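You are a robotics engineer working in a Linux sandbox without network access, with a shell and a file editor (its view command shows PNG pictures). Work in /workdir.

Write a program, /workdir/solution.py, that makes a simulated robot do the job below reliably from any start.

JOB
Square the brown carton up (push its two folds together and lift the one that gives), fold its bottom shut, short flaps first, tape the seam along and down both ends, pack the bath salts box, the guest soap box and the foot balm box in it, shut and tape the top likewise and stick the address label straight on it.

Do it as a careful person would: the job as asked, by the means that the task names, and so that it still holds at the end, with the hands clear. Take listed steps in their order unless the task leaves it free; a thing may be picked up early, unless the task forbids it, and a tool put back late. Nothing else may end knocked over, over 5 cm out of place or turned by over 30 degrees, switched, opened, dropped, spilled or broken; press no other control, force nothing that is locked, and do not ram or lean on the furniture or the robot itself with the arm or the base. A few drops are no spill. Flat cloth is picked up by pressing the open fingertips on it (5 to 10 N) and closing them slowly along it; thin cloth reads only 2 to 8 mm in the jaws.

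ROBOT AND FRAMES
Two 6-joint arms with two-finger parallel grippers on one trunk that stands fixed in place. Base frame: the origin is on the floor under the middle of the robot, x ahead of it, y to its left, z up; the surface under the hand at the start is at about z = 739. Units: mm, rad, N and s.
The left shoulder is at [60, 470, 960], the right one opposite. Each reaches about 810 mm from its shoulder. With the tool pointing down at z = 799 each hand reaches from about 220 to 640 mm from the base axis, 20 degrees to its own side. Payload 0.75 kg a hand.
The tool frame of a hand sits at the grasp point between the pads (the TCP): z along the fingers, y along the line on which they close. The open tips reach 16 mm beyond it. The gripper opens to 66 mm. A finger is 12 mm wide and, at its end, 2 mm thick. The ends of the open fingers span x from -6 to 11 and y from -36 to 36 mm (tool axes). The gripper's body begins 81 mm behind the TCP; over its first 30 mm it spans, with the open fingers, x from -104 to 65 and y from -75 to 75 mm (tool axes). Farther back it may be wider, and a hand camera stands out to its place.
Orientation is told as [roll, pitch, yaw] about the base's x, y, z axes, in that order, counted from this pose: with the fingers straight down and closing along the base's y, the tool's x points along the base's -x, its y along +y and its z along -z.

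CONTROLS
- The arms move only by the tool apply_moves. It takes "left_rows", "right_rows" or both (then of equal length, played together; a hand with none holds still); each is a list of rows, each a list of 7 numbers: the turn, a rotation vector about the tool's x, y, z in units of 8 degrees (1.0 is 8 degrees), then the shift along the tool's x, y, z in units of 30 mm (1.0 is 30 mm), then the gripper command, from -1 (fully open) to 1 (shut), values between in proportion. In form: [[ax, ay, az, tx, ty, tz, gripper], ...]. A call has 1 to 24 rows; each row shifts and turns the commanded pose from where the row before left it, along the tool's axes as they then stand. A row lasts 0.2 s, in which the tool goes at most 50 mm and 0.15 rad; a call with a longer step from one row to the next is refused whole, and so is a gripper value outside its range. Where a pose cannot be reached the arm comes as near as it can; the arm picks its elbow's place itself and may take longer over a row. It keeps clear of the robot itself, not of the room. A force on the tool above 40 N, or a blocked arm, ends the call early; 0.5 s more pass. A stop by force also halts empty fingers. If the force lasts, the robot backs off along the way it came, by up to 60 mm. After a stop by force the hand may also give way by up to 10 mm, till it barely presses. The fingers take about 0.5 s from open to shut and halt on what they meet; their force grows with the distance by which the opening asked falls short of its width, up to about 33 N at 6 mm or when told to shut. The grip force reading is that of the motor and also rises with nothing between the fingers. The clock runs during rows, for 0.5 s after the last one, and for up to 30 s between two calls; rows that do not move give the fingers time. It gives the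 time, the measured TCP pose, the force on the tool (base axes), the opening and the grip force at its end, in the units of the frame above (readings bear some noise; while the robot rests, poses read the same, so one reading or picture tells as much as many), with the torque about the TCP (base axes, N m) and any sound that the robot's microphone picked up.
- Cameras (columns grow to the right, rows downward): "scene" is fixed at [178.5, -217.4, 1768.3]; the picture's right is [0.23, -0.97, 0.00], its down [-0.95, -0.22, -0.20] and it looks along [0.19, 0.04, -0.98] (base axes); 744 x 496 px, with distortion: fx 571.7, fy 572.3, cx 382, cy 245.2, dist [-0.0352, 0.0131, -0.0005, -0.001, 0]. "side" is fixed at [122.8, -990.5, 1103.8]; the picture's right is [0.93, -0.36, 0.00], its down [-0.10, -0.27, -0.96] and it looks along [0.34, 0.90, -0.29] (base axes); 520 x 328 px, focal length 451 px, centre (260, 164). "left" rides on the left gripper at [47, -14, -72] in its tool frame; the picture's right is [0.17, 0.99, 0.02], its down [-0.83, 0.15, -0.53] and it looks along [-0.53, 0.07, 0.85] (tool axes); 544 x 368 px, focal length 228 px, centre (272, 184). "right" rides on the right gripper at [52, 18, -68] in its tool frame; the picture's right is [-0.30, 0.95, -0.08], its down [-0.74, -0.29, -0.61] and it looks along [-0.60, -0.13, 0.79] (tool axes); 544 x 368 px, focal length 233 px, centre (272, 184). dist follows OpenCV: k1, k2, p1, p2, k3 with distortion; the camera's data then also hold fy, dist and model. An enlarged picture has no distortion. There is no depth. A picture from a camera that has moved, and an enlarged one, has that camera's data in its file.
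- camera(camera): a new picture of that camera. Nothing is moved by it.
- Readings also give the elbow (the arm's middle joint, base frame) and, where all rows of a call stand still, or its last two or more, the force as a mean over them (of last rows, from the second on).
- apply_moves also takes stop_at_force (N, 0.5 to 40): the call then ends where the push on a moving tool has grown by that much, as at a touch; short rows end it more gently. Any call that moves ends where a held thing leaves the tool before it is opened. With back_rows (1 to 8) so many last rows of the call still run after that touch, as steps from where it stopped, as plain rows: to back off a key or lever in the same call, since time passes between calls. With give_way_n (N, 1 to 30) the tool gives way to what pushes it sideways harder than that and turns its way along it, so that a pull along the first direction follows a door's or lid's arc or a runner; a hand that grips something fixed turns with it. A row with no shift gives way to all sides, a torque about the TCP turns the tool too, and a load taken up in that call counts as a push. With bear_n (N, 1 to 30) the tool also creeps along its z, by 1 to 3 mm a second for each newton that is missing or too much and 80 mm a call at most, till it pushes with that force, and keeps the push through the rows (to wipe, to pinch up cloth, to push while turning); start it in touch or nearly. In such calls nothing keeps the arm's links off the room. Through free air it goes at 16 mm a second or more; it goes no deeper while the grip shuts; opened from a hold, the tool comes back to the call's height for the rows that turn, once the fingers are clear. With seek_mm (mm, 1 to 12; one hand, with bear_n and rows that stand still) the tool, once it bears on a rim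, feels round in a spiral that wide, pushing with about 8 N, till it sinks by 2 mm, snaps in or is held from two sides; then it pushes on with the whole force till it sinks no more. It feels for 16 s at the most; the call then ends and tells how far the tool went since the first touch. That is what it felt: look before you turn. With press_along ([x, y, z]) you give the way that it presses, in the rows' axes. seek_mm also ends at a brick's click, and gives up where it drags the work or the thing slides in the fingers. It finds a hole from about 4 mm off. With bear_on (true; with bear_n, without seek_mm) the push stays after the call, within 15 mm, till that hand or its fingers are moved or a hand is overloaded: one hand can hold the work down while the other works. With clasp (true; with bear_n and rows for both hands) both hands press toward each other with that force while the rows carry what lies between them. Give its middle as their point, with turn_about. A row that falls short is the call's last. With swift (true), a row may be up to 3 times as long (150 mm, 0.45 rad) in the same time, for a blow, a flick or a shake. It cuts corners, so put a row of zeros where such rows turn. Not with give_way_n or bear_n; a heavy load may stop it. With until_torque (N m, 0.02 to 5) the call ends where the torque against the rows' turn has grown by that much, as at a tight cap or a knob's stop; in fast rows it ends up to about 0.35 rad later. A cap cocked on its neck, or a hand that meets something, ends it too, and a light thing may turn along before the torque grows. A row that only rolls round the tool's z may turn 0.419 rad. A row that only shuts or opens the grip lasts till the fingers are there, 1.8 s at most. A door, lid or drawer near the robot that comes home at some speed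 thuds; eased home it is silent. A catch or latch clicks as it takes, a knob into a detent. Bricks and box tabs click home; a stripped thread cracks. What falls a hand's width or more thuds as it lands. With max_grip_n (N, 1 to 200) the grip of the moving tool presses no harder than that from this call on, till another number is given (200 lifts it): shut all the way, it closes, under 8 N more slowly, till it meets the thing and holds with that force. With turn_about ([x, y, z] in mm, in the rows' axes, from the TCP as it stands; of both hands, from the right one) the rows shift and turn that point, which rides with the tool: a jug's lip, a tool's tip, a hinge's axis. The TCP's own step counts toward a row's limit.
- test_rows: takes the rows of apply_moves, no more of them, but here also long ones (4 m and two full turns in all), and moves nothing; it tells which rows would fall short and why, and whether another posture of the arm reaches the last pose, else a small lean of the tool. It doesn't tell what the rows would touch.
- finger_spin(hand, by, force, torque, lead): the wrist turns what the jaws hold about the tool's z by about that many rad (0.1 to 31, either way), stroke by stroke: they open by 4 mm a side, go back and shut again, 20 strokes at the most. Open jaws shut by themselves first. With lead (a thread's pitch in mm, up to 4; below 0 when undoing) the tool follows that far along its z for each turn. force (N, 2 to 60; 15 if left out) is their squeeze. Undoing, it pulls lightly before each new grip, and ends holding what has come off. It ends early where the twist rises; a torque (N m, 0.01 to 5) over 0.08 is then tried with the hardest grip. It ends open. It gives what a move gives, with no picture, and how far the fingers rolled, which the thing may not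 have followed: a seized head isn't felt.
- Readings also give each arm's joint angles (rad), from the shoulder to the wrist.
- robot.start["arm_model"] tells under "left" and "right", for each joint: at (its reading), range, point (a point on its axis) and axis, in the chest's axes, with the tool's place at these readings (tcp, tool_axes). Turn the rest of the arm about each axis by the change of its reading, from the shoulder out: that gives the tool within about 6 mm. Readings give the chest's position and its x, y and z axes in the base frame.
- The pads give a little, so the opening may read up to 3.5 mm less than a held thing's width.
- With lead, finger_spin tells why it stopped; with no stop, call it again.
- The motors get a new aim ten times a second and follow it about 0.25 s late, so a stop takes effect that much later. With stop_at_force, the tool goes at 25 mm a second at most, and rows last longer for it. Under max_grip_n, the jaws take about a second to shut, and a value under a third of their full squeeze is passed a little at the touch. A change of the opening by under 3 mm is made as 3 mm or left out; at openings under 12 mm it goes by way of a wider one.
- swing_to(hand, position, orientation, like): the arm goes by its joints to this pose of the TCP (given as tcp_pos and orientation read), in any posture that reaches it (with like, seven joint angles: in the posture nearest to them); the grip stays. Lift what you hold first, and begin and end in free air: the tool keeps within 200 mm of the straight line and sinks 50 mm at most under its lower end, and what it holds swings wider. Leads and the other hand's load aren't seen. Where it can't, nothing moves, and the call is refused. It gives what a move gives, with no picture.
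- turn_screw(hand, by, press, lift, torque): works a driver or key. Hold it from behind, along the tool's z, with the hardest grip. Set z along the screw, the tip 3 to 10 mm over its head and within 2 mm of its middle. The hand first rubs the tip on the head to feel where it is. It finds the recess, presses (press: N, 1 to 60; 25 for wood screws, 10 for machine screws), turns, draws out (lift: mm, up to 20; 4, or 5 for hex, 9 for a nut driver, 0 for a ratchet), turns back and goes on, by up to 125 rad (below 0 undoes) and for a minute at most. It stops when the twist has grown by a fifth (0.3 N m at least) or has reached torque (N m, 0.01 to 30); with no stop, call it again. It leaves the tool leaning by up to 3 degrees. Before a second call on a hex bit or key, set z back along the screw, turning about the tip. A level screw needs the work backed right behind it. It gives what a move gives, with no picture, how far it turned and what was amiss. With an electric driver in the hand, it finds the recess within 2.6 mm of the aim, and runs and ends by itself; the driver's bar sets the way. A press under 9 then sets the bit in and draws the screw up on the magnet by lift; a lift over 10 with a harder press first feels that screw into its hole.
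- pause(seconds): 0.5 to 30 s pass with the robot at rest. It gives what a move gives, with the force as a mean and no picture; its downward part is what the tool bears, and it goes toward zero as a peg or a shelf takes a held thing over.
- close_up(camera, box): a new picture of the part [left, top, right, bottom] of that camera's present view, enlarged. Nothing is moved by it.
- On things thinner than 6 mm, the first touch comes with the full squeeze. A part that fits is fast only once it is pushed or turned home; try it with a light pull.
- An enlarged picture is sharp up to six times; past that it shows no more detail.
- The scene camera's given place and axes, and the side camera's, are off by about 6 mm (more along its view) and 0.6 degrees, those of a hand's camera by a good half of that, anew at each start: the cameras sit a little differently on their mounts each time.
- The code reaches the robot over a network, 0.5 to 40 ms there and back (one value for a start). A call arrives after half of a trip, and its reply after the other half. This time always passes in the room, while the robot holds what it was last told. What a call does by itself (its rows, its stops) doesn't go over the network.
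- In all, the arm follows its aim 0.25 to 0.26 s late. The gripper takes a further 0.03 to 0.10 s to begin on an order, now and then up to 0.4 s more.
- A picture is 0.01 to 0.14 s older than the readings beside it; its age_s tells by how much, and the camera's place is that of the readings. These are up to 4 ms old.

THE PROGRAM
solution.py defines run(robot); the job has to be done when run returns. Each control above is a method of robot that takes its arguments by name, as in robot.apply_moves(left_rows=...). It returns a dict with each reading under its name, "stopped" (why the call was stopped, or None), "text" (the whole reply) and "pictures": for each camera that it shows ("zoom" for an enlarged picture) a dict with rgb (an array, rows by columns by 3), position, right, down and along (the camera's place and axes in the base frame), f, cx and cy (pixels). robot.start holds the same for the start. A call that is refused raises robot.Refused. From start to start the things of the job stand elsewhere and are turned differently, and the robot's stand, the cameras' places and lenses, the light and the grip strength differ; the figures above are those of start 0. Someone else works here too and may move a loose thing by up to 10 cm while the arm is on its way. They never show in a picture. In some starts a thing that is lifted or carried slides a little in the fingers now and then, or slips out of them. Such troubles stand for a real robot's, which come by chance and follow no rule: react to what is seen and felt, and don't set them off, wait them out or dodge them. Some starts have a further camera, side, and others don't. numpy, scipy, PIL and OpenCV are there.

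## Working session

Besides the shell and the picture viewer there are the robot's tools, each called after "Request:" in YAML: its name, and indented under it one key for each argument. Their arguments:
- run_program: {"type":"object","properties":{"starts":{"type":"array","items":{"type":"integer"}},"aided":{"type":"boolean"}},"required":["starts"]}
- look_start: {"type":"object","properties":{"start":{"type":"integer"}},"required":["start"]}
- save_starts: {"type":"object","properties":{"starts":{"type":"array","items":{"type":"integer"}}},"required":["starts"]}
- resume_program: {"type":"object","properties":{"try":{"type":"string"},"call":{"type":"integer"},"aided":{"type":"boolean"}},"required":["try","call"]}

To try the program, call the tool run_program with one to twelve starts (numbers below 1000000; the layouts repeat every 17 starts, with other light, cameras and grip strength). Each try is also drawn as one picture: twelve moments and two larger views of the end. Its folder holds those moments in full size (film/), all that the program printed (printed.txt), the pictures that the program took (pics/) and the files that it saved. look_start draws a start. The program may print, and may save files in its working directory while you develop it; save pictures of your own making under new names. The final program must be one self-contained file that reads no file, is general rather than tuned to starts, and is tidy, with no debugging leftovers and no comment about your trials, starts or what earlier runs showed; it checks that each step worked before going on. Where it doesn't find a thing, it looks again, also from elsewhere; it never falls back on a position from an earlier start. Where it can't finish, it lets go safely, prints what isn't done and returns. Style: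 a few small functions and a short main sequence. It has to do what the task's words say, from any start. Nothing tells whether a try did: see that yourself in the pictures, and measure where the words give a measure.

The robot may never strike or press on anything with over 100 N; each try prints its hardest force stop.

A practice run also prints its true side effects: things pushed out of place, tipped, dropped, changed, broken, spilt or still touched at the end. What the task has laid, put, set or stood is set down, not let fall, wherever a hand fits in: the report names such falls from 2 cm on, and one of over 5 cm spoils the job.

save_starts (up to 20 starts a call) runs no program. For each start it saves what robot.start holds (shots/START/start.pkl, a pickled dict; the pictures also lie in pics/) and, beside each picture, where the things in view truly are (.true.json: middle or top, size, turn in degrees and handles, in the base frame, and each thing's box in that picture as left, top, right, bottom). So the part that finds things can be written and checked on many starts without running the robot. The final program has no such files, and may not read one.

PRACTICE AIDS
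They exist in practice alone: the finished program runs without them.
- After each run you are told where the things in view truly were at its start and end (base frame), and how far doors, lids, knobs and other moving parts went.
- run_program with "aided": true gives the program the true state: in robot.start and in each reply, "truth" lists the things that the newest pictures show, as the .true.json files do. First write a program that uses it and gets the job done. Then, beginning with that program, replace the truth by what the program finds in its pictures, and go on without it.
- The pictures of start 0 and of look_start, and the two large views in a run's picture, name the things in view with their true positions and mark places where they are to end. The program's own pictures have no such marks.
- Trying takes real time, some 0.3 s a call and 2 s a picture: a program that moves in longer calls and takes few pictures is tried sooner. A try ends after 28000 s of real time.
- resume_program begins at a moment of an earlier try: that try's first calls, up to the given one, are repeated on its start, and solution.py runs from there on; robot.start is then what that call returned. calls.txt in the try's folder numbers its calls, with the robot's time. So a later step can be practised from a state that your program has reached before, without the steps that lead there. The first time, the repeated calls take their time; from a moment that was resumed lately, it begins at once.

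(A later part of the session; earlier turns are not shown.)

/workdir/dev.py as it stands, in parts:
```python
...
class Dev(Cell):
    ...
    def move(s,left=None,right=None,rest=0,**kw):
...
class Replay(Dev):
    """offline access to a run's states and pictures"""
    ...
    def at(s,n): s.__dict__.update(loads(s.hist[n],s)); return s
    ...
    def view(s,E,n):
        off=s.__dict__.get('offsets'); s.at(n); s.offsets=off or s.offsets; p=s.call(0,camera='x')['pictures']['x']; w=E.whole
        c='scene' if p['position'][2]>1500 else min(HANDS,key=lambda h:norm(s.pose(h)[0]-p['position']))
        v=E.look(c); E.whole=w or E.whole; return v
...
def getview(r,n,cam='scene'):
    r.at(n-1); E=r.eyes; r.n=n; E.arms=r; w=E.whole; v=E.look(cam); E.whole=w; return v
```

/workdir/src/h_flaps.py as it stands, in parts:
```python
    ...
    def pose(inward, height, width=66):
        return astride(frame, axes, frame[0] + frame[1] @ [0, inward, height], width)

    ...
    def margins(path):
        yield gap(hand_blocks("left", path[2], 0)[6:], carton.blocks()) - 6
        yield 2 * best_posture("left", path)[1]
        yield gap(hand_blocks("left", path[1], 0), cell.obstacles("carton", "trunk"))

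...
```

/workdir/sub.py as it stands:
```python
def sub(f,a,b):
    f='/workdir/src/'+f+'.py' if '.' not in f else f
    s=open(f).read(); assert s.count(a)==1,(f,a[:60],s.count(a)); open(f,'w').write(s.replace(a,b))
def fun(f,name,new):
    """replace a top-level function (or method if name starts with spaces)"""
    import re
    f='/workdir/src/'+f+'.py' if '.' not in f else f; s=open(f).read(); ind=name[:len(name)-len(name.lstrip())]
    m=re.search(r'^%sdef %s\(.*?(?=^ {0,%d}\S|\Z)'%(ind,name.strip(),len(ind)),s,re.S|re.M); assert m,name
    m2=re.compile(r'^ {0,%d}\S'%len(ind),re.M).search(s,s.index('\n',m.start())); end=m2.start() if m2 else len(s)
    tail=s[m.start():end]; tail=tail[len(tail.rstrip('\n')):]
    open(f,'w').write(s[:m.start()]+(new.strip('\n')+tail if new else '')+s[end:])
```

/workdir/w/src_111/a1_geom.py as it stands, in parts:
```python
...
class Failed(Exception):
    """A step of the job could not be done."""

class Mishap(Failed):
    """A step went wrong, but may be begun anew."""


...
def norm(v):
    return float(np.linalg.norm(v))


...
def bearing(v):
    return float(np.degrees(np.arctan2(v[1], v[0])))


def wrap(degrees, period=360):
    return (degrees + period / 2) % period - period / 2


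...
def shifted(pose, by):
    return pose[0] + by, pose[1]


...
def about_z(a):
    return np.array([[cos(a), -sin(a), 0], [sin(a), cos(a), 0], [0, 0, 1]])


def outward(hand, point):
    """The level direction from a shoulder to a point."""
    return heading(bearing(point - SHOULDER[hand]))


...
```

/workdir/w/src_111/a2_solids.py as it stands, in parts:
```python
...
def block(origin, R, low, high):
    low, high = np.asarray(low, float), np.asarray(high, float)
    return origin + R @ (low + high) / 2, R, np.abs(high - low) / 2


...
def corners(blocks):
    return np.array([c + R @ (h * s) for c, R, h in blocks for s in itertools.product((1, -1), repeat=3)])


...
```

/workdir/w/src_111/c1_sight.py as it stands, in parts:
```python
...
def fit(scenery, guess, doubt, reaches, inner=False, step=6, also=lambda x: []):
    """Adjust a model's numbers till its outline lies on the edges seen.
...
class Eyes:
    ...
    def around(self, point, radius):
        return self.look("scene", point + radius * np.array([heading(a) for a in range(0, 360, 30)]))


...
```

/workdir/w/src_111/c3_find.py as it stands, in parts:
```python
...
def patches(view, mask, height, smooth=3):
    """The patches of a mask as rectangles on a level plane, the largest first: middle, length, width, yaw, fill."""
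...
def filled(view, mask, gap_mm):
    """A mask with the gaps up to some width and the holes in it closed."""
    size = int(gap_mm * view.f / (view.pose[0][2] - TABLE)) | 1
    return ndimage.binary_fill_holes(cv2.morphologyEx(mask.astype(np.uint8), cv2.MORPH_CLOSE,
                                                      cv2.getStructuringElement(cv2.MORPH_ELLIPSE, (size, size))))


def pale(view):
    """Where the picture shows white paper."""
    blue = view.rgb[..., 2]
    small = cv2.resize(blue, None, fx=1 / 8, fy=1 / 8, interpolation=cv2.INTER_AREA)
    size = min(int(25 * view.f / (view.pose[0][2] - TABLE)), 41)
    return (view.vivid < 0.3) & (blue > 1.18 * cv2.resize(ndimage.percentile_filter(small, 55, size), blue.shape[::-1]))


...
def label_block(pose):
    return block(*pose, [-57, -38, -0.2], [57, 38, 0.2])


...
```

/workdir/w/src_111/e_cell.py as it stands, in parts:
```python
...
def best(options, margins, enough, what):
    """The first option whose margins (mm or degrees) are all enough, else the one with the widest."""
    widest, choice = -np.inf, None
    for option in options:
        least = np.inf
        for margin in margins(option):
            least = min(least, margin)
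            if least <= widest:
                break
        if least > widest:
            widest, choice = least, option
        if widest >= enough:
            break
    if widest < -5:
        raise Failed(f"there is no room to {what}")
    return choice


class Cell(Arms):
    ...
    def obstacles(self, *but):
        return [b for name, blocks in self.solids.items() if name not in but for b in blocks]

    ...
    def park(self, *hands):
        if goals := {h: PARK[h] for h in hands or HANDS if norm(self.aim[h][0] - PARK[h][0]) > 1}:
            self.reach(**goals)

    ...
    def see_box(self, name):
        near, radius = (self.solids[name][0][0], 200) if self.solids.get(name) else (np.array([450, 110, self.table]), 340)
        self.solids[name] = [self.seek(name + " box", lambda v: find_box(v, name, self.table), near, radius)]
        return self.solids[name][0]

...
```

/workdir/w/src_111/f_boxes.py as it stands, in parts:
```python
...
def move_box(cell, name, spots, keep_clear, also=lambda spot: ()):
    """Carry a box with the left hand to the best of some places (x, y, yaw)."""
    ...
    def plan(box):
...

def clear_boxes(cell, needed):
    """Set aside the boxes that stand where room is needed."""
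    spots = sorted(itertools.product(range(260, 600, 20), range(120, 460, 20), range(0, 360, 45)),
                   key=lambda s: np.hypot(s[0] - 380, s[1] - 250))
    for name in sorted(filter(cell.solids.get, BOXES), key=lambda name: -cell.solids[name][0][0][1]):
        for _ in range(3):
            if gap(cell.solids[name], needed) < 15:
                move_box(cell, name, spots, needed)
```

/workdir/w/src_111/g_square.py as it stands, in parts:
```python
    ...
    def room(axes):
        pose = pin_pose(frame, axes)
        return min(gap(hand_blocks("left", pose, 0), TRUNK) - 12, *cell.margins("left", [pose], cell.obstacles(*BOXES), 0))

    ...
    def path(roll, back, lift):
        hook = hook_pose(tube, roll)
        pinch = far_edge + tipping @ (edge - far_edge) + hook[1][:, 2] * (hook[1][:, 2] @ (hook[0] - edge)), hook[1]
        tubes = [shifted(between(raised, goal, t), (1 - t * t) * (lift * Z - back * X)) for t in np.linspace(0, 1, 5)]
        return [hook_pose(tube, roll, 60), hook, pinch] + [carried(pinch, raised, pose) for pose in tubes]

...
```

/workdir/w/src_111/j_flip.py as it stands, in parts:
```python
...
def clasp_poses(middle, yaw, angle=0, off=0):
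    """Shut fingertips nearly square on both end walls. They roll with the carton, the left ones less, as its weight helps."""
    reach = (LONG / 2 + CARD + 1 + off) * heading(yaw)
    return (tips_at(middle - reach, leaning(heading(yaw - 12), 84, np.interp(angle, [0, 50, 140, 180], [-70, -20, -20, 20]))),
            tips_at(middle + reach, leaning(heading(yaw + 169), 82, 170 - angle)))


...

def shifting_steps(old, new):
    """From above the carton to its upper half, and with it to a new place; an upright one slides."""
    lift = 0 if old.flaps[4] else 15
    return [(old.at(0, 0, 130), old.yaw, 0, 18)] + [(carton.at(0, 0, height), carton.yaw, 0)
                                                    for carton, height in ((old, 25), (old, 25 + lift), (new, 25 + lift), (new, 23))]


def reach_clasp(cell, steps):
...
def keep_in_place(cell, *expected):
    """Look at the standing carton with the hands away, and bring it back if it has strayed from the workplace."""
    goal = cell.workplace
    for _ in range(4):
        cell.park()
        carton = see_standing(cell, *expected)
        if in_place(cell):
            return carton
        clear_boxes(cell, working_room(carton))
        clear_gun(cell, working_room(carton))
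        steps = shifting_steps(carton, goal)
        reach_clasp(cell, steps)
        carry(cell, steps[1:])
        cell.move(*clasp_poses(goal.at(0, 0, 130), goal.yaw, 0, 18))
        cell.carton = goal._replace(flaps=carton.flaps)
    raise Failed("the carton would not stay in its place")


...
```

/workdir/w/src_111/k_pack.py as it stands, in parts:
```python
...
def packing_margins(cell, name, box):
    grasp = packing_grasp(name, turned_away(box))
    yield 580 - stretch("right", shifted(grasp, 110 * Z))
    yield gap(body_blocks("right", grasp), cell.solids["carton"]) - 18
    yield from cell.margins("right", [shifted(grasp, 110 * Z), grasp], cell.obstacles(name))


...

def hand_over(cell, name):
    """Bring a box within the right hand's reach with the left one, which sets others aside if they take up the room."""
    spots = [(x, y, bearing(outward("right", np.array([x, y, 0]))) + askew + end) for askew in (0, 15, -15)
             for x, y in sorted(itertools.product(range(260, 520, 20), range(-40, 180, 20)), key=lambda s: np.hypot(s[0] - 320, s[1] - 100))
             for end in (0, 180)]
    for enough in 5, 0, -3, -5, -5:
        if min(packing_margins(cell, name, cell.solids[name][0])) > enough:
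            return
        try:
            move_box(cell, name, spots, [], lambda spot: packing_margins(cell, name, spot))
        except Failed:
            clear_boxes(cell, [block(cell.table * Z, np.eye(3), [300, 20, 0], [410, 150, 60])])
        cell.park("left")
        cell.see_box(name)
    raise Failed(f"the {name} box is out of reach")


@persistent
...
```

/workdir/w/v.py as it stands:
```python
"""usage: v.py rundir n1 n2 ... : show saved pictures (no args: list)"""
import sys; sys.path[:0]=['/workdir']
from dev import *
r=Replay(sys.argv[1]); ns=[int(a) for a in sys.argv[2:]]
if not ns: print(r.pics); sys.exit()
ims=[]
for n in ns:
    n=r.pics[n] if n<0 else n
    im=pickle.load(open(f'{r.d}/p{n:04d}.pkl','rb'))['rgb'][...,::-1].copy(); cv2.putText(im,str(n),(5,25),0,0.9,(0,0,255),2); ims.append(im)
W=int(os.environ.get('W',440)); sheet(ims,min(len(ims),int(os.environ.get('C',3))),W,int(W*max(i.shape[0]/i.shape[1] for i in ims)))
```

```bash
cd /workdir && sed -n '/^def find_box/,/^def gun_blocks/p' src/c3_find.py | head -50; sed -n '/^class View/,/^def rims/p' src/c1_sight.py | head -90; ./lg.sh 111_start23 380 | grep -v "^ " | cut -c1-150; ./lg.sh 111_start25 311 | grep -v "^ " | cut -c1-150
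```

```text
def find_box(view, name, floor):
    """A box as a block whose x runs along its top: by the white field in its colour or, on another face, by that alone."""
    colour, size = BOXES[name]
    rated = []
    for middle, length, width, yaw, fill in patches(view, filled(view, pale(view), 6), floor + size[2], 5):
        if 0.74 < length / size[0] < 1.16 and 0.6 < width / size[1] < 1.2 and fill > 0.75:
            near = view.pixels(middle + np.mgrid[-1:1:41j, -1:1:41j, :1].T[0] * [length / 2 + 12, width / 2 + 12, 0] @ about_z(yaw).T)
            votes = {other: sample(view.mask(BOXES[other][0]), near).mean() for other in BOXES}
            rated.append((2 * votes[name] - sum(votes.values()), middle, yaw, size))
    for middle, length, width, yaw, fill in patches(view, filled(view, view.mask(colour) & (view.vivid > 0.4), 6), floor + 30, 5):
        for sides in np.array(size)[[[0, 1, 2], [0, 2, 1]]]:
            slant = np.abs(about_z(yaw).T @ unit(view.pose[0] - middle)) * sides[2]
            off = norm([length, width] - sides[:2] - slant[:2])
            rated.append((0.03 - off / 700 - (fill < 0.75), middle, yaw, sides))
    vote, middle, yaw, sides = max(rated, key=lambda r: r[0], default=(0,) * 4)
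    return (np.r_[middle[:2], floor + sides[2] / 2], about_z(yaw), np.array(sides) / 2) if vote > 0.01 else None


def hull(shape, pixels):
    return cv2.fillConvexPoly(np.zeros(shape, np.uint8), cv2.convexHull(pixels.astype(np.int32)), 1)


def refind_box(view, name, box, floor):
    """A box that stands about where it stood, with its true size; a part of its outline will do."""
    near = hull(view.hue.shape, view.pixels(corners([(*box[:2], box[2] + [16, 16, 2])])))
    coloured = cv2.morphologyEx(near * view.mask(BOXES[name][0]), cv2.MORPH_OPEN, np.ones((3, 3)))
    if not coloured.any():
        return None
    glare = near * (view.rgb[..., 0] > 0.95 * view.rgb[..., 1]) * (view.bright > 0.9 * np.median(view.bright[coloured > 0]))
    masks = [hull(near.shape, cv2.findNonZero(m)) for m in (coloured, near * ndimage.binary_propagation(coloured, mask=glare))]

    def model(x):
        return np.r_[x[:2], floor + x[3] * box[2][2] + x[4]], about_z(x[2]), x[3] * box[2]

    x, seen = max((fit(lambda x: [(view, view.pose, [model(x)], mask)], [*box[0][:2], bearing(box[1][:, 0]), scale, 0],
                       [8, 8, 8, 0.05, 3], (16, 7, 3), step=3) for mask in masks for scale in (0.95, 1.05)), key=lambda r: r[1][0])
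    refind_box.dbg = x, seen, model(x), masks[1]  # DEV
    return model([*x[:4], 0]) if seen[0] > 0.55 else None


def disc(pose, middle, radius, low, high, count):
    return [block(pose[0] + pose[1] @ middle, pose[1] @ about_z(180 * i / count),
                  *(np.array([radius, radius * np.tan(np.pi / 2 / count), 0]) * s + z * Z for s, z in ((-1, low), (1, high))))
            for i in range(count)]


ROLL, ROLLER = np.array([38, 9, 0]), np.array([142, -51, 0])


def gun_blocks(pose):
class View:
    """A picture with its pinhole camera, its colours balanced on the green of the table."""

    def __init__(self, picture, gain=None):
        rgb, self.f = picture["rgb"], picture["f"]
        self.centre = np.array([picture["cx"], picture["cy"]]) - 0.5
        axes = np.column_stack([picture[k] for k in ("right", "down", "along")])
        self.pose = np.array(picture["position"], float), Rotation.from_matrix(axes).as_matrix()
        if "dist" in picture:
            K = np.array([[self.f, 0, self.centre[0]], [0, self.f, self.centre[1]], [0, 0, 1]])
            rgb = cv2.undistort(rgb, K * [1, picture["fy"] / self.f, 1], np.array(picture["dist"]), None, K)
        rgb = cv2.GaussianBlur(rgb.astype(np.float32), (0, 0), 0.8) / 255
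        self.gain = self.balance(rgb) if gain is None else gain
        self.rgb = (rgb * self.gain).astype(np.float32)
        self.hue, self.vivid, self.bright = cv2.split(cv2.cvtColor(self.rgb, cv2.COLOR_RGB2HSV))

    def pixels(self, points, pose=None):
        eye, axes = pose or self.pose
        d = (points - eye) @ axes
        return self.centre + self.f * d[..., :2] / np.maximum(d[..., 2:], 1)

    def points(self, pixels, height):
        """Where the rays through pixels meet a level plane."""
        d = (np.asarray(pixels) - self.centre) / self.f @ self.pose[1].T[:2] + self.pose[1][:, 2]
        return self.pose[0] + d * (height - self.pose[0][2]) / d[..., 2:]

    def mask(self, colour):
        hue, spread, least, most, bright = colour
        return ((np.abs(wrap(self.hue - hue)) <= spread) & (self.vivid >= least) & (self.vivid <= most)
                & (self.bright > bright))

    def balance(self, rgb):
        """The gains that give the table, the greenest large area before the robot, its usual colour."""
        ground = self.points(np.indices(rgb.shape[1::-1]).T, TABLE)
        rgb = rgb[(np.abs(ground[..., :2] - [480, -70]) < [160, 500]).all(-1)]
        rgb = rgb[rgb[:, 1] > 0.45 * np.percentile(rgb[:, 1], 85)]
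        redness = rgb[:, 0] / rgb[:, 1]
        return np.array([0.41, 0.5, 0.46]) / np.median(rgb[np.abs(redness - np.percentile(redness, 12)) < 0.07], axis=0)


def sample(image, pixels):
    uv = np.asarray(pixels, np.float32)
    values = cv2.remap(np.asarray(image, np.float32), uv.reshape(len(uv), -1, 2), None, cv2.INTER_LINEAR)
    return values.reshape(uv.shape[:-1] + image.shape[2:])


def depths(blocks, eye, points):
    """How far beyond each point its ray from the eye first meets a block."""
    if not blocks:
        return np.full(len(points), np.inf)
    c, R, h = (np.array(v) for v in zip(*blocks))
    start, way = np.einsum("bi,bij->bj", eye - c, R), np.einsum("pi,bij->pbj", points - eye, R) + 1e-9
    near, far = ((s * np.sign(way) * h - start) / way for s in (-1, 1))
    t = np.where((near.max(-1) < far.min(-1)) & (near.max(-1) > 0), near.max(-1), np.inf).min(-1)
    return (t - 1) * np.linalg.norm(points - eye, axis=1)


def rims(blocks, eye, step):
[382] seen 1 [415 -157 -51 93 0 0 0 0] [87] [413 -165 799]
[384] seen 1 [416 -157 -51 93 0 0 0 0] [89] [413 -165 799]
[395] ent call last):
dev.Failed: the guest soap box is out of reach
[395] END t 763 real 922
[311] == done 3 turn_over [415 -165 -50]
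[312] seen 1 [415 -160 -51 92 0 0 0 0] [74] [419 -158 792] | [477 -107 792 -51 90]
[404] ent call last):
dev.Failed: the bath salts box is out of reach
[404] END t 772 real 908
```

```bash
cd /workdir && export OMP_NUM_THREADS=1; cat > w/pk.py <<'E'
import sys; sys.path.insert(0,'/workdir')
from dev import *
np.set_printoptions(precision=0)
for d,n,name in ('111_start23',386,'guest soap'),('111_start25',404,'bath salts'):
    r=Replay(d).at(n); b=r.solids[name][0]; print(d,b[0],b[2],r.edges,np.array(list(packing_margins(r,name,b))),{k:v[0][0] for k,v in r.solids.items() if k in BOXES and v})
    for y in range(40,141,20):
        s=''
        for x in range(300,421,20):
            box=(np.array([x,y,b[0][2]]),about_z(bearing(outward('right',np.array([x,y,0])))),b[2]); m=list(packing_margins(r,name,box))
            s+=f' |{min(map(r.on_table,corners([box]))):3.0f}{gap([box],r.obstacles(name))-15:4.0f}{m[0]:4.0f}{m[1]:4.0f}{min(m[2:]):5.0f}'
        print(y,s)
E
python3 w/pk.py
```

```text
111_start23 [439. 356. 764.] [40. 26. 15.] [(array([ 1., -0.,  0.]), np.int64(330)), (array([-0., -1.,  0.]), np.int64(-535))] [-260.  237. -175.  137.   68.] {'guest soap': array([439., 356., 764.]), 'foot balm': array([522., 193., 767.])}
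40  |-72  57  82  -1   17 |-53  44  74 -13    5 |-34  32  65 -25   -7 |-15  20  55 -37  -19 |  5   7  45 -39  -21 | 24  -5  34 -33  -15 | 43   1  23 -44  -26
60  |-73  70  65  14   24 |-54  59  56   2   20 |-35  47  47 -11    7 |-16  34  38 -23   -5 |  4  22  28 -27   -9 | 23  10  18 -20   -2 | 42  18   7 -31  -13
80  |-74  70  47  29   27 |-55  74  39  16   26 |-36  61  30   4   22 |-17  49  21  -9    9 |  3  36  11  -8   10 | 22  28   1  -6   12 | 41  35  -9 -17    1
100  |-75  71  29  43   23 |-56  88  21  31   22 |-37  76  12  18   20 |-18  63   4   7   18 |  1  51  -6  10   15 | 21  45 -16   7   12 | 40  38 -26  -4 -175
120  |-76  71  11  58   19 |-57  90   3  45   17 |-38  90  -5  33   15 |-19  77 -14  24   12 |  0  57 -23  23 -175 | 20  37 -33  21 -175 | 39  20 -43  10 -175
140  |-77  71  -8  59   14 |-58  90 -15  48   12 |-39  92 -23  35 -175 |-20  72 -31  42 -175 | -1  52 -40  45 -175 | 19  33 -50  34 -175 | 38  13 -59  26 -175
111_start25 [379.  81. 759.] [55. 26. 20.] [(array([1., 0., 0.]), np.int64(294)), (array([ 0., -1.,  0.]), np.int64(-460))] [-2. -3. 15. 24. -1.] {'guest soap': array([328., 151., 754.]), 'bath salts': array([379.,  81., 759.]), 'foot balm': array([361., 323., 757.])}
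40  |-45  -3  72   6   22 |-27 -13  64  -6   12 | -8  -3  54 -19   -1 | 11   7  45 -31  -13 | 30   6  34 -29  -11 | 49  -6  24 -27   -9 | 68 -10  13 -38  -20
60  |-41 -21  54  21   25 |-22 -30  46   9   16 | -4 -22  37  -4   -2 | 15 -12  28 -14    4 | 34   3  18 -11    7 | 53   8   7 -14    4 | 72   7  -3 -22   -4
80  |-37 -40  36  36   16 |-18 -45  28  23    8 |  1 -40  20  11  -10 | 20 -26  11   4  -12 | 38  -8   1   8   -3 | 57  10  -9  -0    7 | 77  24 -20  -7 -175
100  |-33 -45  18  51   -3 |-14 -45  11  38   -0 |  5 -45   2  26  -12 | 24 -36  -7  19  -12 | 43 -18 -16  25  -12 | 62  -1 -26  14 -175 | 81  16 -36   9 -175
120  |-28 -45   0  64  -12 |-10 -45  -7  53   -9 |  9 -45 -16  40  -12 | 28 -45 -24  30 -175 | 47 -28 -33  39 -175 | 66 -11 -43  27 -175 | 85   6 -53  24 -175
140  |-24 -45 -18  54 -175 | -6 -45 -25  38 -175 | 13 -45 -33  56 -175 | 32 -45 -42  56 -175 | 51 -37 -51  52 -175 | 70 -20 -60  41 -175 | 89  -4 -70  38 -175
```

```bash
cd /workdir && export OMP_NUM_THREADS=1; python3 - <<'E'
from sub import *
fun('k_pack','hand_over','''
def hand_over(cell, name):
    """Bring a box within the right hand's reach with the left one, which sets others aside if they take up the room."""
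    spots = sorted(itertools.product(range(260, 520, 15), range(-10, 170, 15), range(-45, 16, 15)),
                   key=lambda s: norm(np.subtract(s, [335, 80, -15])))
    spots = [(x, y, bearing(outward("right", np.array([x, y, 0]))) + askew + end) for x, y, askew in spots for end in (0, 180)]
    for again in range(5):
        if min(packing_margins(cell, name, cell.solids[name][0])) > (-3 if again else 5):
            return
        if again:
            clear_boxes(cell, [block(cell.table * Z, np.eye(3), [300, 20, 0], [430, 150, 60])], name)
        with contextlib.suppress(NoRoom):
            move_box(cell, name, spots, [], lambda spot: packing_margins(cell, name, spot))
        cell.park("left")
        cell.see_box(name)
    raise Failed(f"the {name} box is out of reach")
''')
sub('f_boxes','def clear_boxes(cell, needed):','def clear_boxes(cell, needed, *but):')
sub('f_boxes','if gap(cell.solids[name], needed) < 15:','if name not in but and gap(cell.solids[name], needed) < 15:')
sub('e_cell','raise Failed(f"there is no room','raise NoRoom(f"there is no room')
E
grep -n -A3 "^class Mishap" src/a1_geom.py; python3 - <<'E'
from sub import *
sub('a1_geom','class Mishap(','class NoRoom(Failed):\n    """No way was found to do something."""\n\n\nclass Mishap(')
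E
cat > w/pk.py <<'E'
import sys; sys.path.insert(0,'/workdir')
import dev
from dev import *
np.set_printoptions(precision=0)
ob=dev.best
def nb(options,margins,enough,what):
    options=list(options); t=time.time()
    try: o=ob(options,margins,enough,what)
    except Failed: print('FAIL'); o=max(options,key=lambda o:min(margins(o)))
    print(what,np.array(list(margins(o))),o[0] if 'put' in what else '', round(bearing(o[1][:,0])) if 'put' in what else '','%.1fs'%(time.time()-t)); return o
dev.best=nb
class Stop(Exception): pass
def pb(c,h,name,plan): plan(c.solids[name][0]); raise Stop
dev.pick_box=pb
for d,n,name in ('111_start23',386,'guest soap'),('111_start25',314,'bath salts'):
    r=Replay(d).at(n); r.park=lambda *a:0
    try: hand_over(r,name)
    except Stop: pass
E
python3 w/pk.py
```

```text
19:class Mishap(Failed):
20-    """A step went wrong, but may be begun anew."""
21-
22-
grasp the guest soap box [ 35. 110.  87. 119.]   0.0s
put the guest soap box [ 2. 47. -1.  6. 16. 39. 24. 33. 52. 52.] [380.  95. 764.] 60 0.4s
grasp the bath salts box [29. 67. 48. 82.]   0.0s
put the bath salts box [ 5.  4.  7.  9. 17. 45.  4. 32. 44.  2.] [350.  65. 759.] 17 0.4s
```

```bash
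cd /workdir && export OMP_NUM_THREADS=1; python3 - <<'E'
from sub import *
sub('k_pack','yield 580 - stretch','yield 592 - stretch')
E
python3 w/pk.py; cat src/l_label.py; ./lg.sh 111_start28 590 | grep -v "^ " | cut -c1-150 | head -30
```

```text
grasp the guest soap box [ 35. 110.  87. 119.]   0.0s
put the guest soap box [16. 40.  3.  6. 14. 37. 24. 32. 43. 43.] [395.  95. 764.] 59 0.4s
grasp the bath salts box [29. 67. 48. 82.]   0.0s
put the bath salts box [20.  7. 12.  3. 15. 41.  9. 31. 41.  7.] [365.  65. 759.] -165 0.4s


# ---------------------------------------------------------------- the label

def label_grasp(label, askew, roll, back, up, dip):
    """One finger over and one under the label's free end, which bends up with them."""
    R = label[1] @ about_y(dip)
    return tips_at(label[0] + label[1] @ [-19 - back, 0, up] - 24 * R[:, 0], R @ leaning(heading(askew), 90, roll))


def label_spot(carton):
    return carton.at(0, 24, HALF_HEIGHT[0] + CARD / 2), carton.axes


def label_paths(label, spot, askew, roll, dip):
    """The left hand's ways to draw the label off the feeder and to lay it down, far end first."""
    low = -24 * sin(dip)
    return ([label_grasp(label, askew, roll, *step, dip) for step in ((28, 60), (28, low), (1, low), (0, 0), (25, 25), (45, 110))],
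            [label_grasp(spot, askew, roll, *step) for step in ((0, 110, 0), (-15, 65, 24), (-5, 25, 26), (0, 2, 28), (38, 20, 28), (60, 70, 28))])


def plan_label(cell):
    def margins(paths):
        for path in paths:
            yield 592 - max(stretch("left", pose) for pose in path)
            yield from cell.margins("left", path, cell.obstacles("feeder"), 36)
        yield gap(hand_blocks("left", paths[0][1], 36), TRUNK) - 10

    return best((label_paths(cell.label, label_spot(cell.carton), askew, roll, dip)
                 for dip in (20, 30) for askew in (-30, -38, -20, -46) for roll in (90, -90)), margins, 10, "handle the label")


def dab_pose(carton, *place):
    middle, axes = label_spot(carton)
    return tips_at(middle + axes @ place, axes @ leaning(heading(110), 24))


def draw_forward(cell, distance):
    """Slide the shut carton toward the right shoulder under the fingertips."""
    path = [tips_at(cell.carton.at(0, -40 - y, HALF_HEIGHT[0] + z), cell.carton.axes @ leaning(Y, 0))
            for y, z in ((0, 50), (0, 0), (distance, 0), (distance, 50))]
    cell.reach(right=path, right_width=0, height=950)
    cell.move(right=path[1], speed=60)
    cell.bear("right", 7)
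    cell.move(right=path[2], speed=50)
    cell.bear("right", 0)
    cell.move(right=path[3])
    cell.park()
    cell.carton = cell.carton._replace(middle=cell.carton.at(0, -distance, 0))


def take_label(cell):
    """Draw the label off the feeder and hold it over the carton. Gives the way down, for how it sits in the fingers."""
    for _ in range(8):
        cell.park()
        cell.see_label(cell.label[0], 200)
        carton = see_standing(cell)
        take, lay = plan_label(cell)
        room = gap(hand_blocks("left", take[1], 36), carton.blocks())
        if room < 8:
            draw_forward(cell, 25 - room)
            continue
        cell.reach(take, left_width=36, height=980)
        seen = find_label(cell.eyes.around(cell.label[0], 120), cell.label[0][2])
        if seen is not None and norm(seen[0] - cell.label[0]) < 4:
            cell.arrive(take[1])
            cell.track(take[2], speed=50)
            cell.grip["left"] = 1
            cell.move(take[3], speed=15, rest=4)
            cell.move(take[4:], speed=60)
            cell.reach(lay, height=980)
            cell.settle(lay[0])
            middle, axes = shifted(label_spot(carton), 103 * Z)
            seen = find_label(cell.eyes.around(middle, 110), middle[2])
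            cell.say("label", seen and (axes.T @ (seen[0] - middle), rotvec(axes.T @ seen[1])[2]))  # DEV
            if seen is not None:
                return [carried(carried(lay[0], seen, (middle, axes)), lay[0], pose) for pose in lay]
    raise Failed("the label could not be taken")


def stick_label(cell):
    """Lay the label along the seam, hold it down while the fingers draw back from its glue, and press it on all over."""
    lay = take_label(cell)
    cell.arrive(lay[:2], speed=80)
    cell.track(lay[2:4], speed=50)
    hold = [dab_pose(cell.carton, 25, 0, z) for z in (60, 0)]
    dabs = [dab_pose(cell.carton, x, y, z) for x in (0, 40, -40) for y in (0, -24, 24) for z in (25, -5, -5, -5, 25)]
    cell.reach(right=hold + dabs, right_width=0, height=950)
    cell.move(right=hold, speed=60)
    cell.bear("right", 6)
    cell.grip["left"] = 0.5
    cell.shift(7 * Z, rest=3)
    cell.move(lay[4:], speed=50)
    cell.park("left")
    cell.bear("right", 0)
    cell.move(right=hold[:1] + dabs, speed=70)
    cell.park()
    middle, axes = label_spot(see_standing(cell))
    seen = cell.seek("address label", lambda view: find_label(view, middle[2]), middle, 150)
    cell.say("label lies", axes.T @ (seen[0] - middle), rotvec(axes.T @ seen[1])[2])  # DEV
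    if norm(seen[0] - middle) > 40 or norm(rotvec(axes.T @ seen[1])) > 8:
        raise Failed("the label does not lie straight on the carton")
[590] tape [-34 -35 -34 -33 -33 -33 -33]
[591] tape [-55 -56 -56 -55 -55 -25 -25]
[592] shown [np.float64(1) np.float64(1) np.float64(1)]
[592] == done 5 seal 
[594] seen 1 [378 -181 -56 91 90 90 90 90] [91] [381 -186 783]
[605] seen 1 [329 -213 -56 91 90 90 90 90] [89] [331 -218 783] | [394 -173 783 -56 90]
[612] seen 1 [329 -213 -56 91 90 90 90 90] [90] [331 -218 783]
[619] seen 1 [329 -213 -56 91 90 90 90 90] [89] [331 -218 783]
[626] seen 1 [329 -213 -56 91 90 90 90 90] [90] [331 -218 783]
[633] seen 1 [329 -213 -56 91 90 90 90 90] [91] [331 -218 783]
[640] seen 1 [329 -213 -56 91 90 90 90 90] [90] [331 -218 783]
[647] seen 1 [329 -213 -56 91 90 90 90 90] [88] [331 -218 783]
[650] Traceback (most recent call last):
dev.Failed: the label could not be taken
[650] END t 1356 real 1585
```

```bash
cd /workdir && export OMP_NUM_THREADS=1; ls runs/111_start28/p06[01]*; C=3 W=420 python3 w/v.py 111_start28 604 608 615; sed -n '/^def find_label/,/^def find_table/p' src/c3_find.py | head -30
```

```text
runs/111_start28/p0604.pkl
runs/111_start28/p0605.pkl
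runs/111_start28/p0608.pkl
runs/111_start28/p0611.pkl
runs/111_start28/p0612.pkl
runs/111_start28/p0615.pkl
runs/111_start28/p0618.pkl
runs/111_start28/p0619.pkl
def find_label(view, height):
    """The pose of the address label at a height: x runs along it, away from the robot."""
    mask = filled(view, pale(view), 5)
    for middle, length, width, yaw, fill in patches(view, mask, height, 5):
        if abs(length - 114) < 14 and abs(width - 76) < 12 and fill > 0.8:
            x, seen = fit(lambda x: [(view, view.pose, [label_block((np.r_[x[:2], height], about_z(x[2])))], mask)],
                          [*middle[:2], yaw], [10, 10, 5], (6, 3), step=3)
            return np.r_[x[:2], height], about_z(wrap(x[2], 180))


def find_leaflet(view, table):
    """The standing leaflet as blocks: its foot is the nearest long line with table before it and white behind."""
    green, white, rated = view.mask(GREEN), view.mask(WHITE[:4] + (0.5,)) & ~view.mask(GREEN), []
    for yaw in range(-36, 37, 3):
        grid = np.mgrid[480:900:4, -900:500:10, table:table + 1].T[0] @ about_z(yaw).T
        before, behind = (sample(m, view.pixels(grid + d * heading(yaw))) for m, d in ((green, -8), (white, 8)))
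        score = ndimage.uniform_filter1d(before * behind, 42, axis=0, mode="constant") - np.arange(grid.shape[1]) / 400
        rated.append((score.max(), grid.reshape(-1, 3)[score.argmax()], about_z(yaw)))
    score, *foot = max(rated, key=lambda r: r[0])
    return [block(*foot, [d, -215, 0], [193 - d, 215, 2.76 * (d + 32)]) for d in (0, 32, 64) if score > 0.2]


def find_table(view, table):
```

View /workdir/w/a.png

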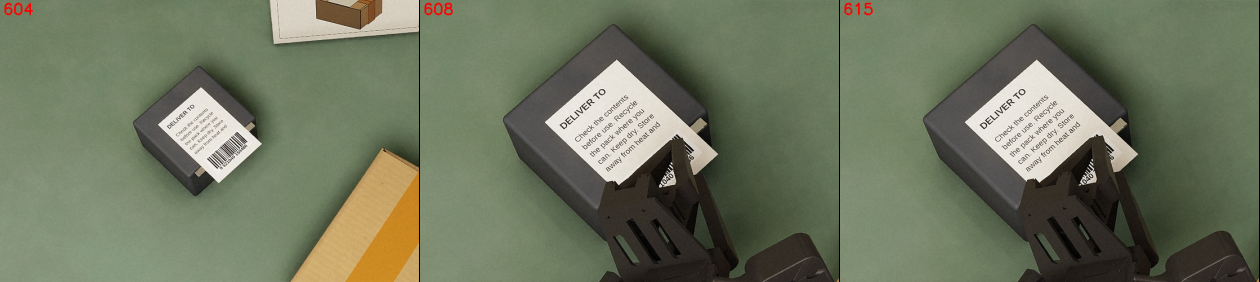

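```bash
cd /workdir && export OMP_NUM_THREADS=1; python3 - <<'E'
from sub import *
fun('c3_find','find_label','''
def refind_label(view, label):
    """The label where it about lies; a part of its outline will do."""
    mask, height = filled(view, pale(view), 5), label[0][2]
    x, seen = fit(lambda x: [(view, view.pose, [label_block((np.r_[x[:2], height], about_z(x[2])))], mask)],
                  [*label[0][:2], bearing(label[1][:, 0])], [10, 10, 5], (6, 3), step=3)
    refind_label.dbg = seen  # DEV
    return (np.r_[x[:2], height], about_z(wrap(x[2], 180))) if seen[0] > 0.3 else None


def find_label(view, height):
    """The pose of the address label at a height: x runs along it, away from the robot."""
    for middle, length, width, yaw, fill in patches(view, filled(view, pale(view), 5), height, 5):
        if abs(length - 114) < 14 and abs(width - 76) < 12 and fill > 0.8:
            label = np.r_[middle[:2], height], about_z(wrap(yaw, 180))
            return refind_label(view, label) or label
''')
sub('l_label','seen = find_label(cell.eyes.around(cell.label[0], 120), cell.label[0][2])','seen = refind_label(cell.eyes.around(cell.label[0], 120), cell.label)')
fun('j_flip','shifting_steps','''
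def shifting_steps(old, new):
    """From above the carton to its upper half, and with it to a new place; an upright one slides."""
    height, lift, roll = (-PIVOT, 0, 180) if old.flaps[4] else (25, 15, 0)
    return [(old.at(0, 0, 130), old.yaw, roll, 18)] + [(carton.at(0, 0, height + up), carton.yaw, roll)
                                                       for carton, up in ((old, 0), (old, lift), (new, lift), (new, -2))]
''')
sub('j_flip','cell.move(*clasp_poses(goal.at(0, 0, 130), goal.yaw, 0, 18))','cell.move(*clasp_poses(*shifting_steps(goal, carton)[0]))')
E
sed -n '/^def rims/,$p' src/c1_sight.py; cat > w/pk.py <<'E'
import sys; sys.path.insert(0,'/workdir')
from dev import *
r=Replay('111_start28'); v=getview(r,608); print(refind_label(v,r.label)[0],r.label[0],refind_label.dbg*100)
for d in (8,0,0),(0,20,0),(50,0,0),(12,12,0): print(refind_label(v,shifted(r.label,r.label[1]@d)) is not None,refind_label.dbg*100)
for s in 17,19,22,23,24,25,27,28,30:
    r=Replay('111_start%d'%s); n1=int(re.search(r'\[(\d+)\] == done 3',open(r.d+'/log.txt').read())[1]); o=[]
    for n in range(n1-14,n1):
        r.at(n)
        if r.pose('right')[0][2]<r.table+110 and r.pose('right')[1][2,0]>0: o.append('%d/%d'%(r.pose('right')[0][2]-r.table,r.now['right_force'][2]))
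    print(s,*o,end='; ')
E
python3 w/pk.py
```

```text
def rims(blocks, eye, step):
    """Points along the blocks' outlines: the block's number, then place, tangent and outward way in its axes."""
    rows = []
    for b, (c, R, h) in enumerate(blocks):
        e = R.T @ (eye - c)
        for i, j, k in (0, 1, 2), (1, 2, 0), (2, 0, 1):
            n = int(2 * h[i] / step)
            for sj, sk in (1, 1), (1, -1), (-1, 1), (-1, -1):
                if (sj * e[j] > h[j]) != (sk * e[k] > h[k]):
                    along, out = np.eye(3)[i], sj * np.eye(3)[j] + sk * np.eye(3)[k]
                    rows += [np.r_[b, h * (out + along * ((2 * m + 1) / n - 1)), along, out] for m in range(n)]
    return np.array(rows)


def placed(blocks, number, local):
    c, R = (np.array(v)[number] for v in list(zip(*blocks))[:2])
    return c + np.einsum("pij,pj->pi", R, local)


def edges(view, pose, blocks, inside, reach, inner, step):
    """Seek a thing's edges across its expected outline, up to reach mm off it."""
    rim, eye = rims(blocks, pose[0], step), pose[0]
    number, local = rim[:, 0].astype(int), rim[:, 1:4]
    points = placed(blocks, number, local)
    out = np.cross(placed(blocks, number, local + rim[:, 4:7]) - points, points - eye)
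    out *= (np.sign((out * (placed(blocks, number, local + rim[:, 7:]) - points)).sum(1)) / np.linalg.norm(out, axis=1))[:, None]
    behind = np.minimum(*(depths(blocks, eye, points + d * out) for d in (2, 7)))
    at = view.pixels(points, pose)
    keep = ((behind > (12 if inner else 1e6)) & (depths(view.hiding, eye, points) > 0)
            & (at > 3).all(1) & (at < np.array(view.hue.shape[::-1]) - 4).all(1) & ((points - eye) @ pose[1][:, 2] > 30))
    if keep.sum() < 3:
        return None
    at, across, free = at[keep], view.pixels((points + out)[keep], pose) - at[keep], np.isinf(behind[keep])
    scale = np.linalg.norm(across, axis=1)
    across /= scale[:, None]
    half = int(reach * np.median(scale)) + 7
    line = at[:, None] + np.arange(-half, half + 1)[:, None] * across[:, None]
    tone = sum(np.log(sample(view.rgb, line + d * across[:, None, ::-1] * [1, -1]) + 0.05) for d in (-1.5, 0, 1.5)) / 3
    own, lit = sample(inside, line), sample(view.bright, line) > 0.02
    change = np.linalg.norm(np.exp(tone[:, 2:]) - np.exp(tone[:, :-2]), axis=2)
    before, here, after = change[:, 2:-4], change[:, 3:-3], change[:, 4:-2]
    good = ((here > before) & (here >= after) & (here > 0.015) & (own[:, :-8] + own[:, 1:-7] > 0.9) & lit[:, 8:]
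            & ((own[:, 8:] + own[:, 7:-1] < 1.1) | ~free[:, None]))
    offset = np.arange(4 - half, half - 3) + 0.5 * (before - after) / np.minimum(before - 2 * here + after, -1e-9)
    best = np.argsort(-here * good, axis=1)[:, :3]
    found = np.take_along_axis(np.where(good, offset, 1e3), best, axis=1) + (at * across).sum(1)[:, None]
    return number[keep], local[keep], across / scale[:, None], found / scale[:, None]


def misses(view, pose, blocks, match):
    """How many mm each point of an outline lies off the nearest edge that was seen for it."""
    number, local, across, found = match
    off = (view.pixels(placed(blocks, number, local), pose) * across).sum(1)[:, None] - found
    return np.take_along_axis(off, np.abs(off).argmin(1)[:, None], axis=1)[:, 0]


def softened(miss, scale):
    """A miss that counts ever less, the less likely it is to be the right edge."""
    return miss / np.hypot(miss, scale)


def fit(scenery, guess, doubt, reaches, inner=False, step=6, also=lambda x: []):
    """Adjust a model's numbers till its outline lies on the edges seen.

    scenery(numbers) lists (view, camera pose, blocks, mask of the thing's colour). Gives the numbers
    and, for each view, the share of the outline that was found."""
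    x = guess = np.array(guess, float)
    for reach in reaches:
        matches = [edges(*sight, reach, inner, step) for sight in scenery(x)]

        def errors(y):
            return [np.zeros(0) if m is None else misses(*sight[:3], m) for sight, m in zip(scenery(y), matches)]

        def costs(y):
            return np.r_[softened(np.concatenate(errors(y)), reach / 2), (y - guess) / doubt, also(y)]

        x = optimize.least_squares(costs, x, x_scale=doubt, ftol=1e-5, max_nfev=30).x
    return x, np.array([(np.abs(e) < 2).sum() / max(len(e), 20) for e in errors(x)])


class Eyes:
    """Takes pictures and knows how far the cameras sit off their given places."""

    def __init__(self, arms):
        self.arms, self.whole = arms, None
        self.gain, self.mount = {}, {camera: np.zeros(6) for camera in HANDS + ("scene",)}

    def look(self, camera="scene", points=None):
        """A picture; from the scene camera, the part of it that holds the points."""
        arms = self.arms
        if points is None:
            picture = arms.call("camera", camera=camera)["pictures"][camera]
        else:
            at, size = self.whole.pixels(points), np.array(self.whole.hue.shape[::-1])
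            low = np.clip(at.min(0), 0, size - 60)
            box = np.r_[low, np.clip(at.max(0), low + 60, size)]
            picture = arms.call("close_up", camera=camera, box=[int(v) for v in box])["pictures"]["zoom"]
        view = View(picture, self.gain.get(camera))
        view.camera, view.given, self.gain[camera] = camera, view.pose, view.gain
        if camera in HANDS:
            view.joints, view.tool = arms.joints(camera) - arms.offsets[camera], arms.reading(camera)
        view.hiding = [b for h in HANDS for b in hand_blocks(h, arms.pose(h), arms.width(h))[:8 if h == camera else None]]
        view.pose = corrected(view, self.mount[camera], arms.offsets.get(camera))
        if camera == "scene" and points is None:
            self.whole = view
        return view

    def around(self, point, radius):
        return self.look("scene", point + radius * np.array([heading(a) for a in range(0, 360, 30)]))


def corrected(view, mount, offsets):
    eye, axes = view.given
    pose = eye + axes @ mount[:3], axes @ turn(mount[3:], 1)
    return nudged(view.camera, pose, view.joints, offsets) if view.camera in HANDS else pose
[567.6 -70.3 805.3] [567.5 -70.4 805.3] [96.8]
True [96.8]
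False [26.]
True [38.9]
False [0.]
17 97/8 96/9 97/-2; 19 96/4 96/4 96/6 95/-4; 22 99/9 98/10 98/13 98/16 98/18 98/-2; 23 96/3 97/-4; 24 99/10 99/14 99/18 99/22 99/24 98/-1; 25 98/7 97/7 97/-2; 27 97/7 97/6 96/-4; 28 96/3 96/2 95/-5; 30 96/6 96/7 97/0 97/-2 96/-3 96/-3; 
```

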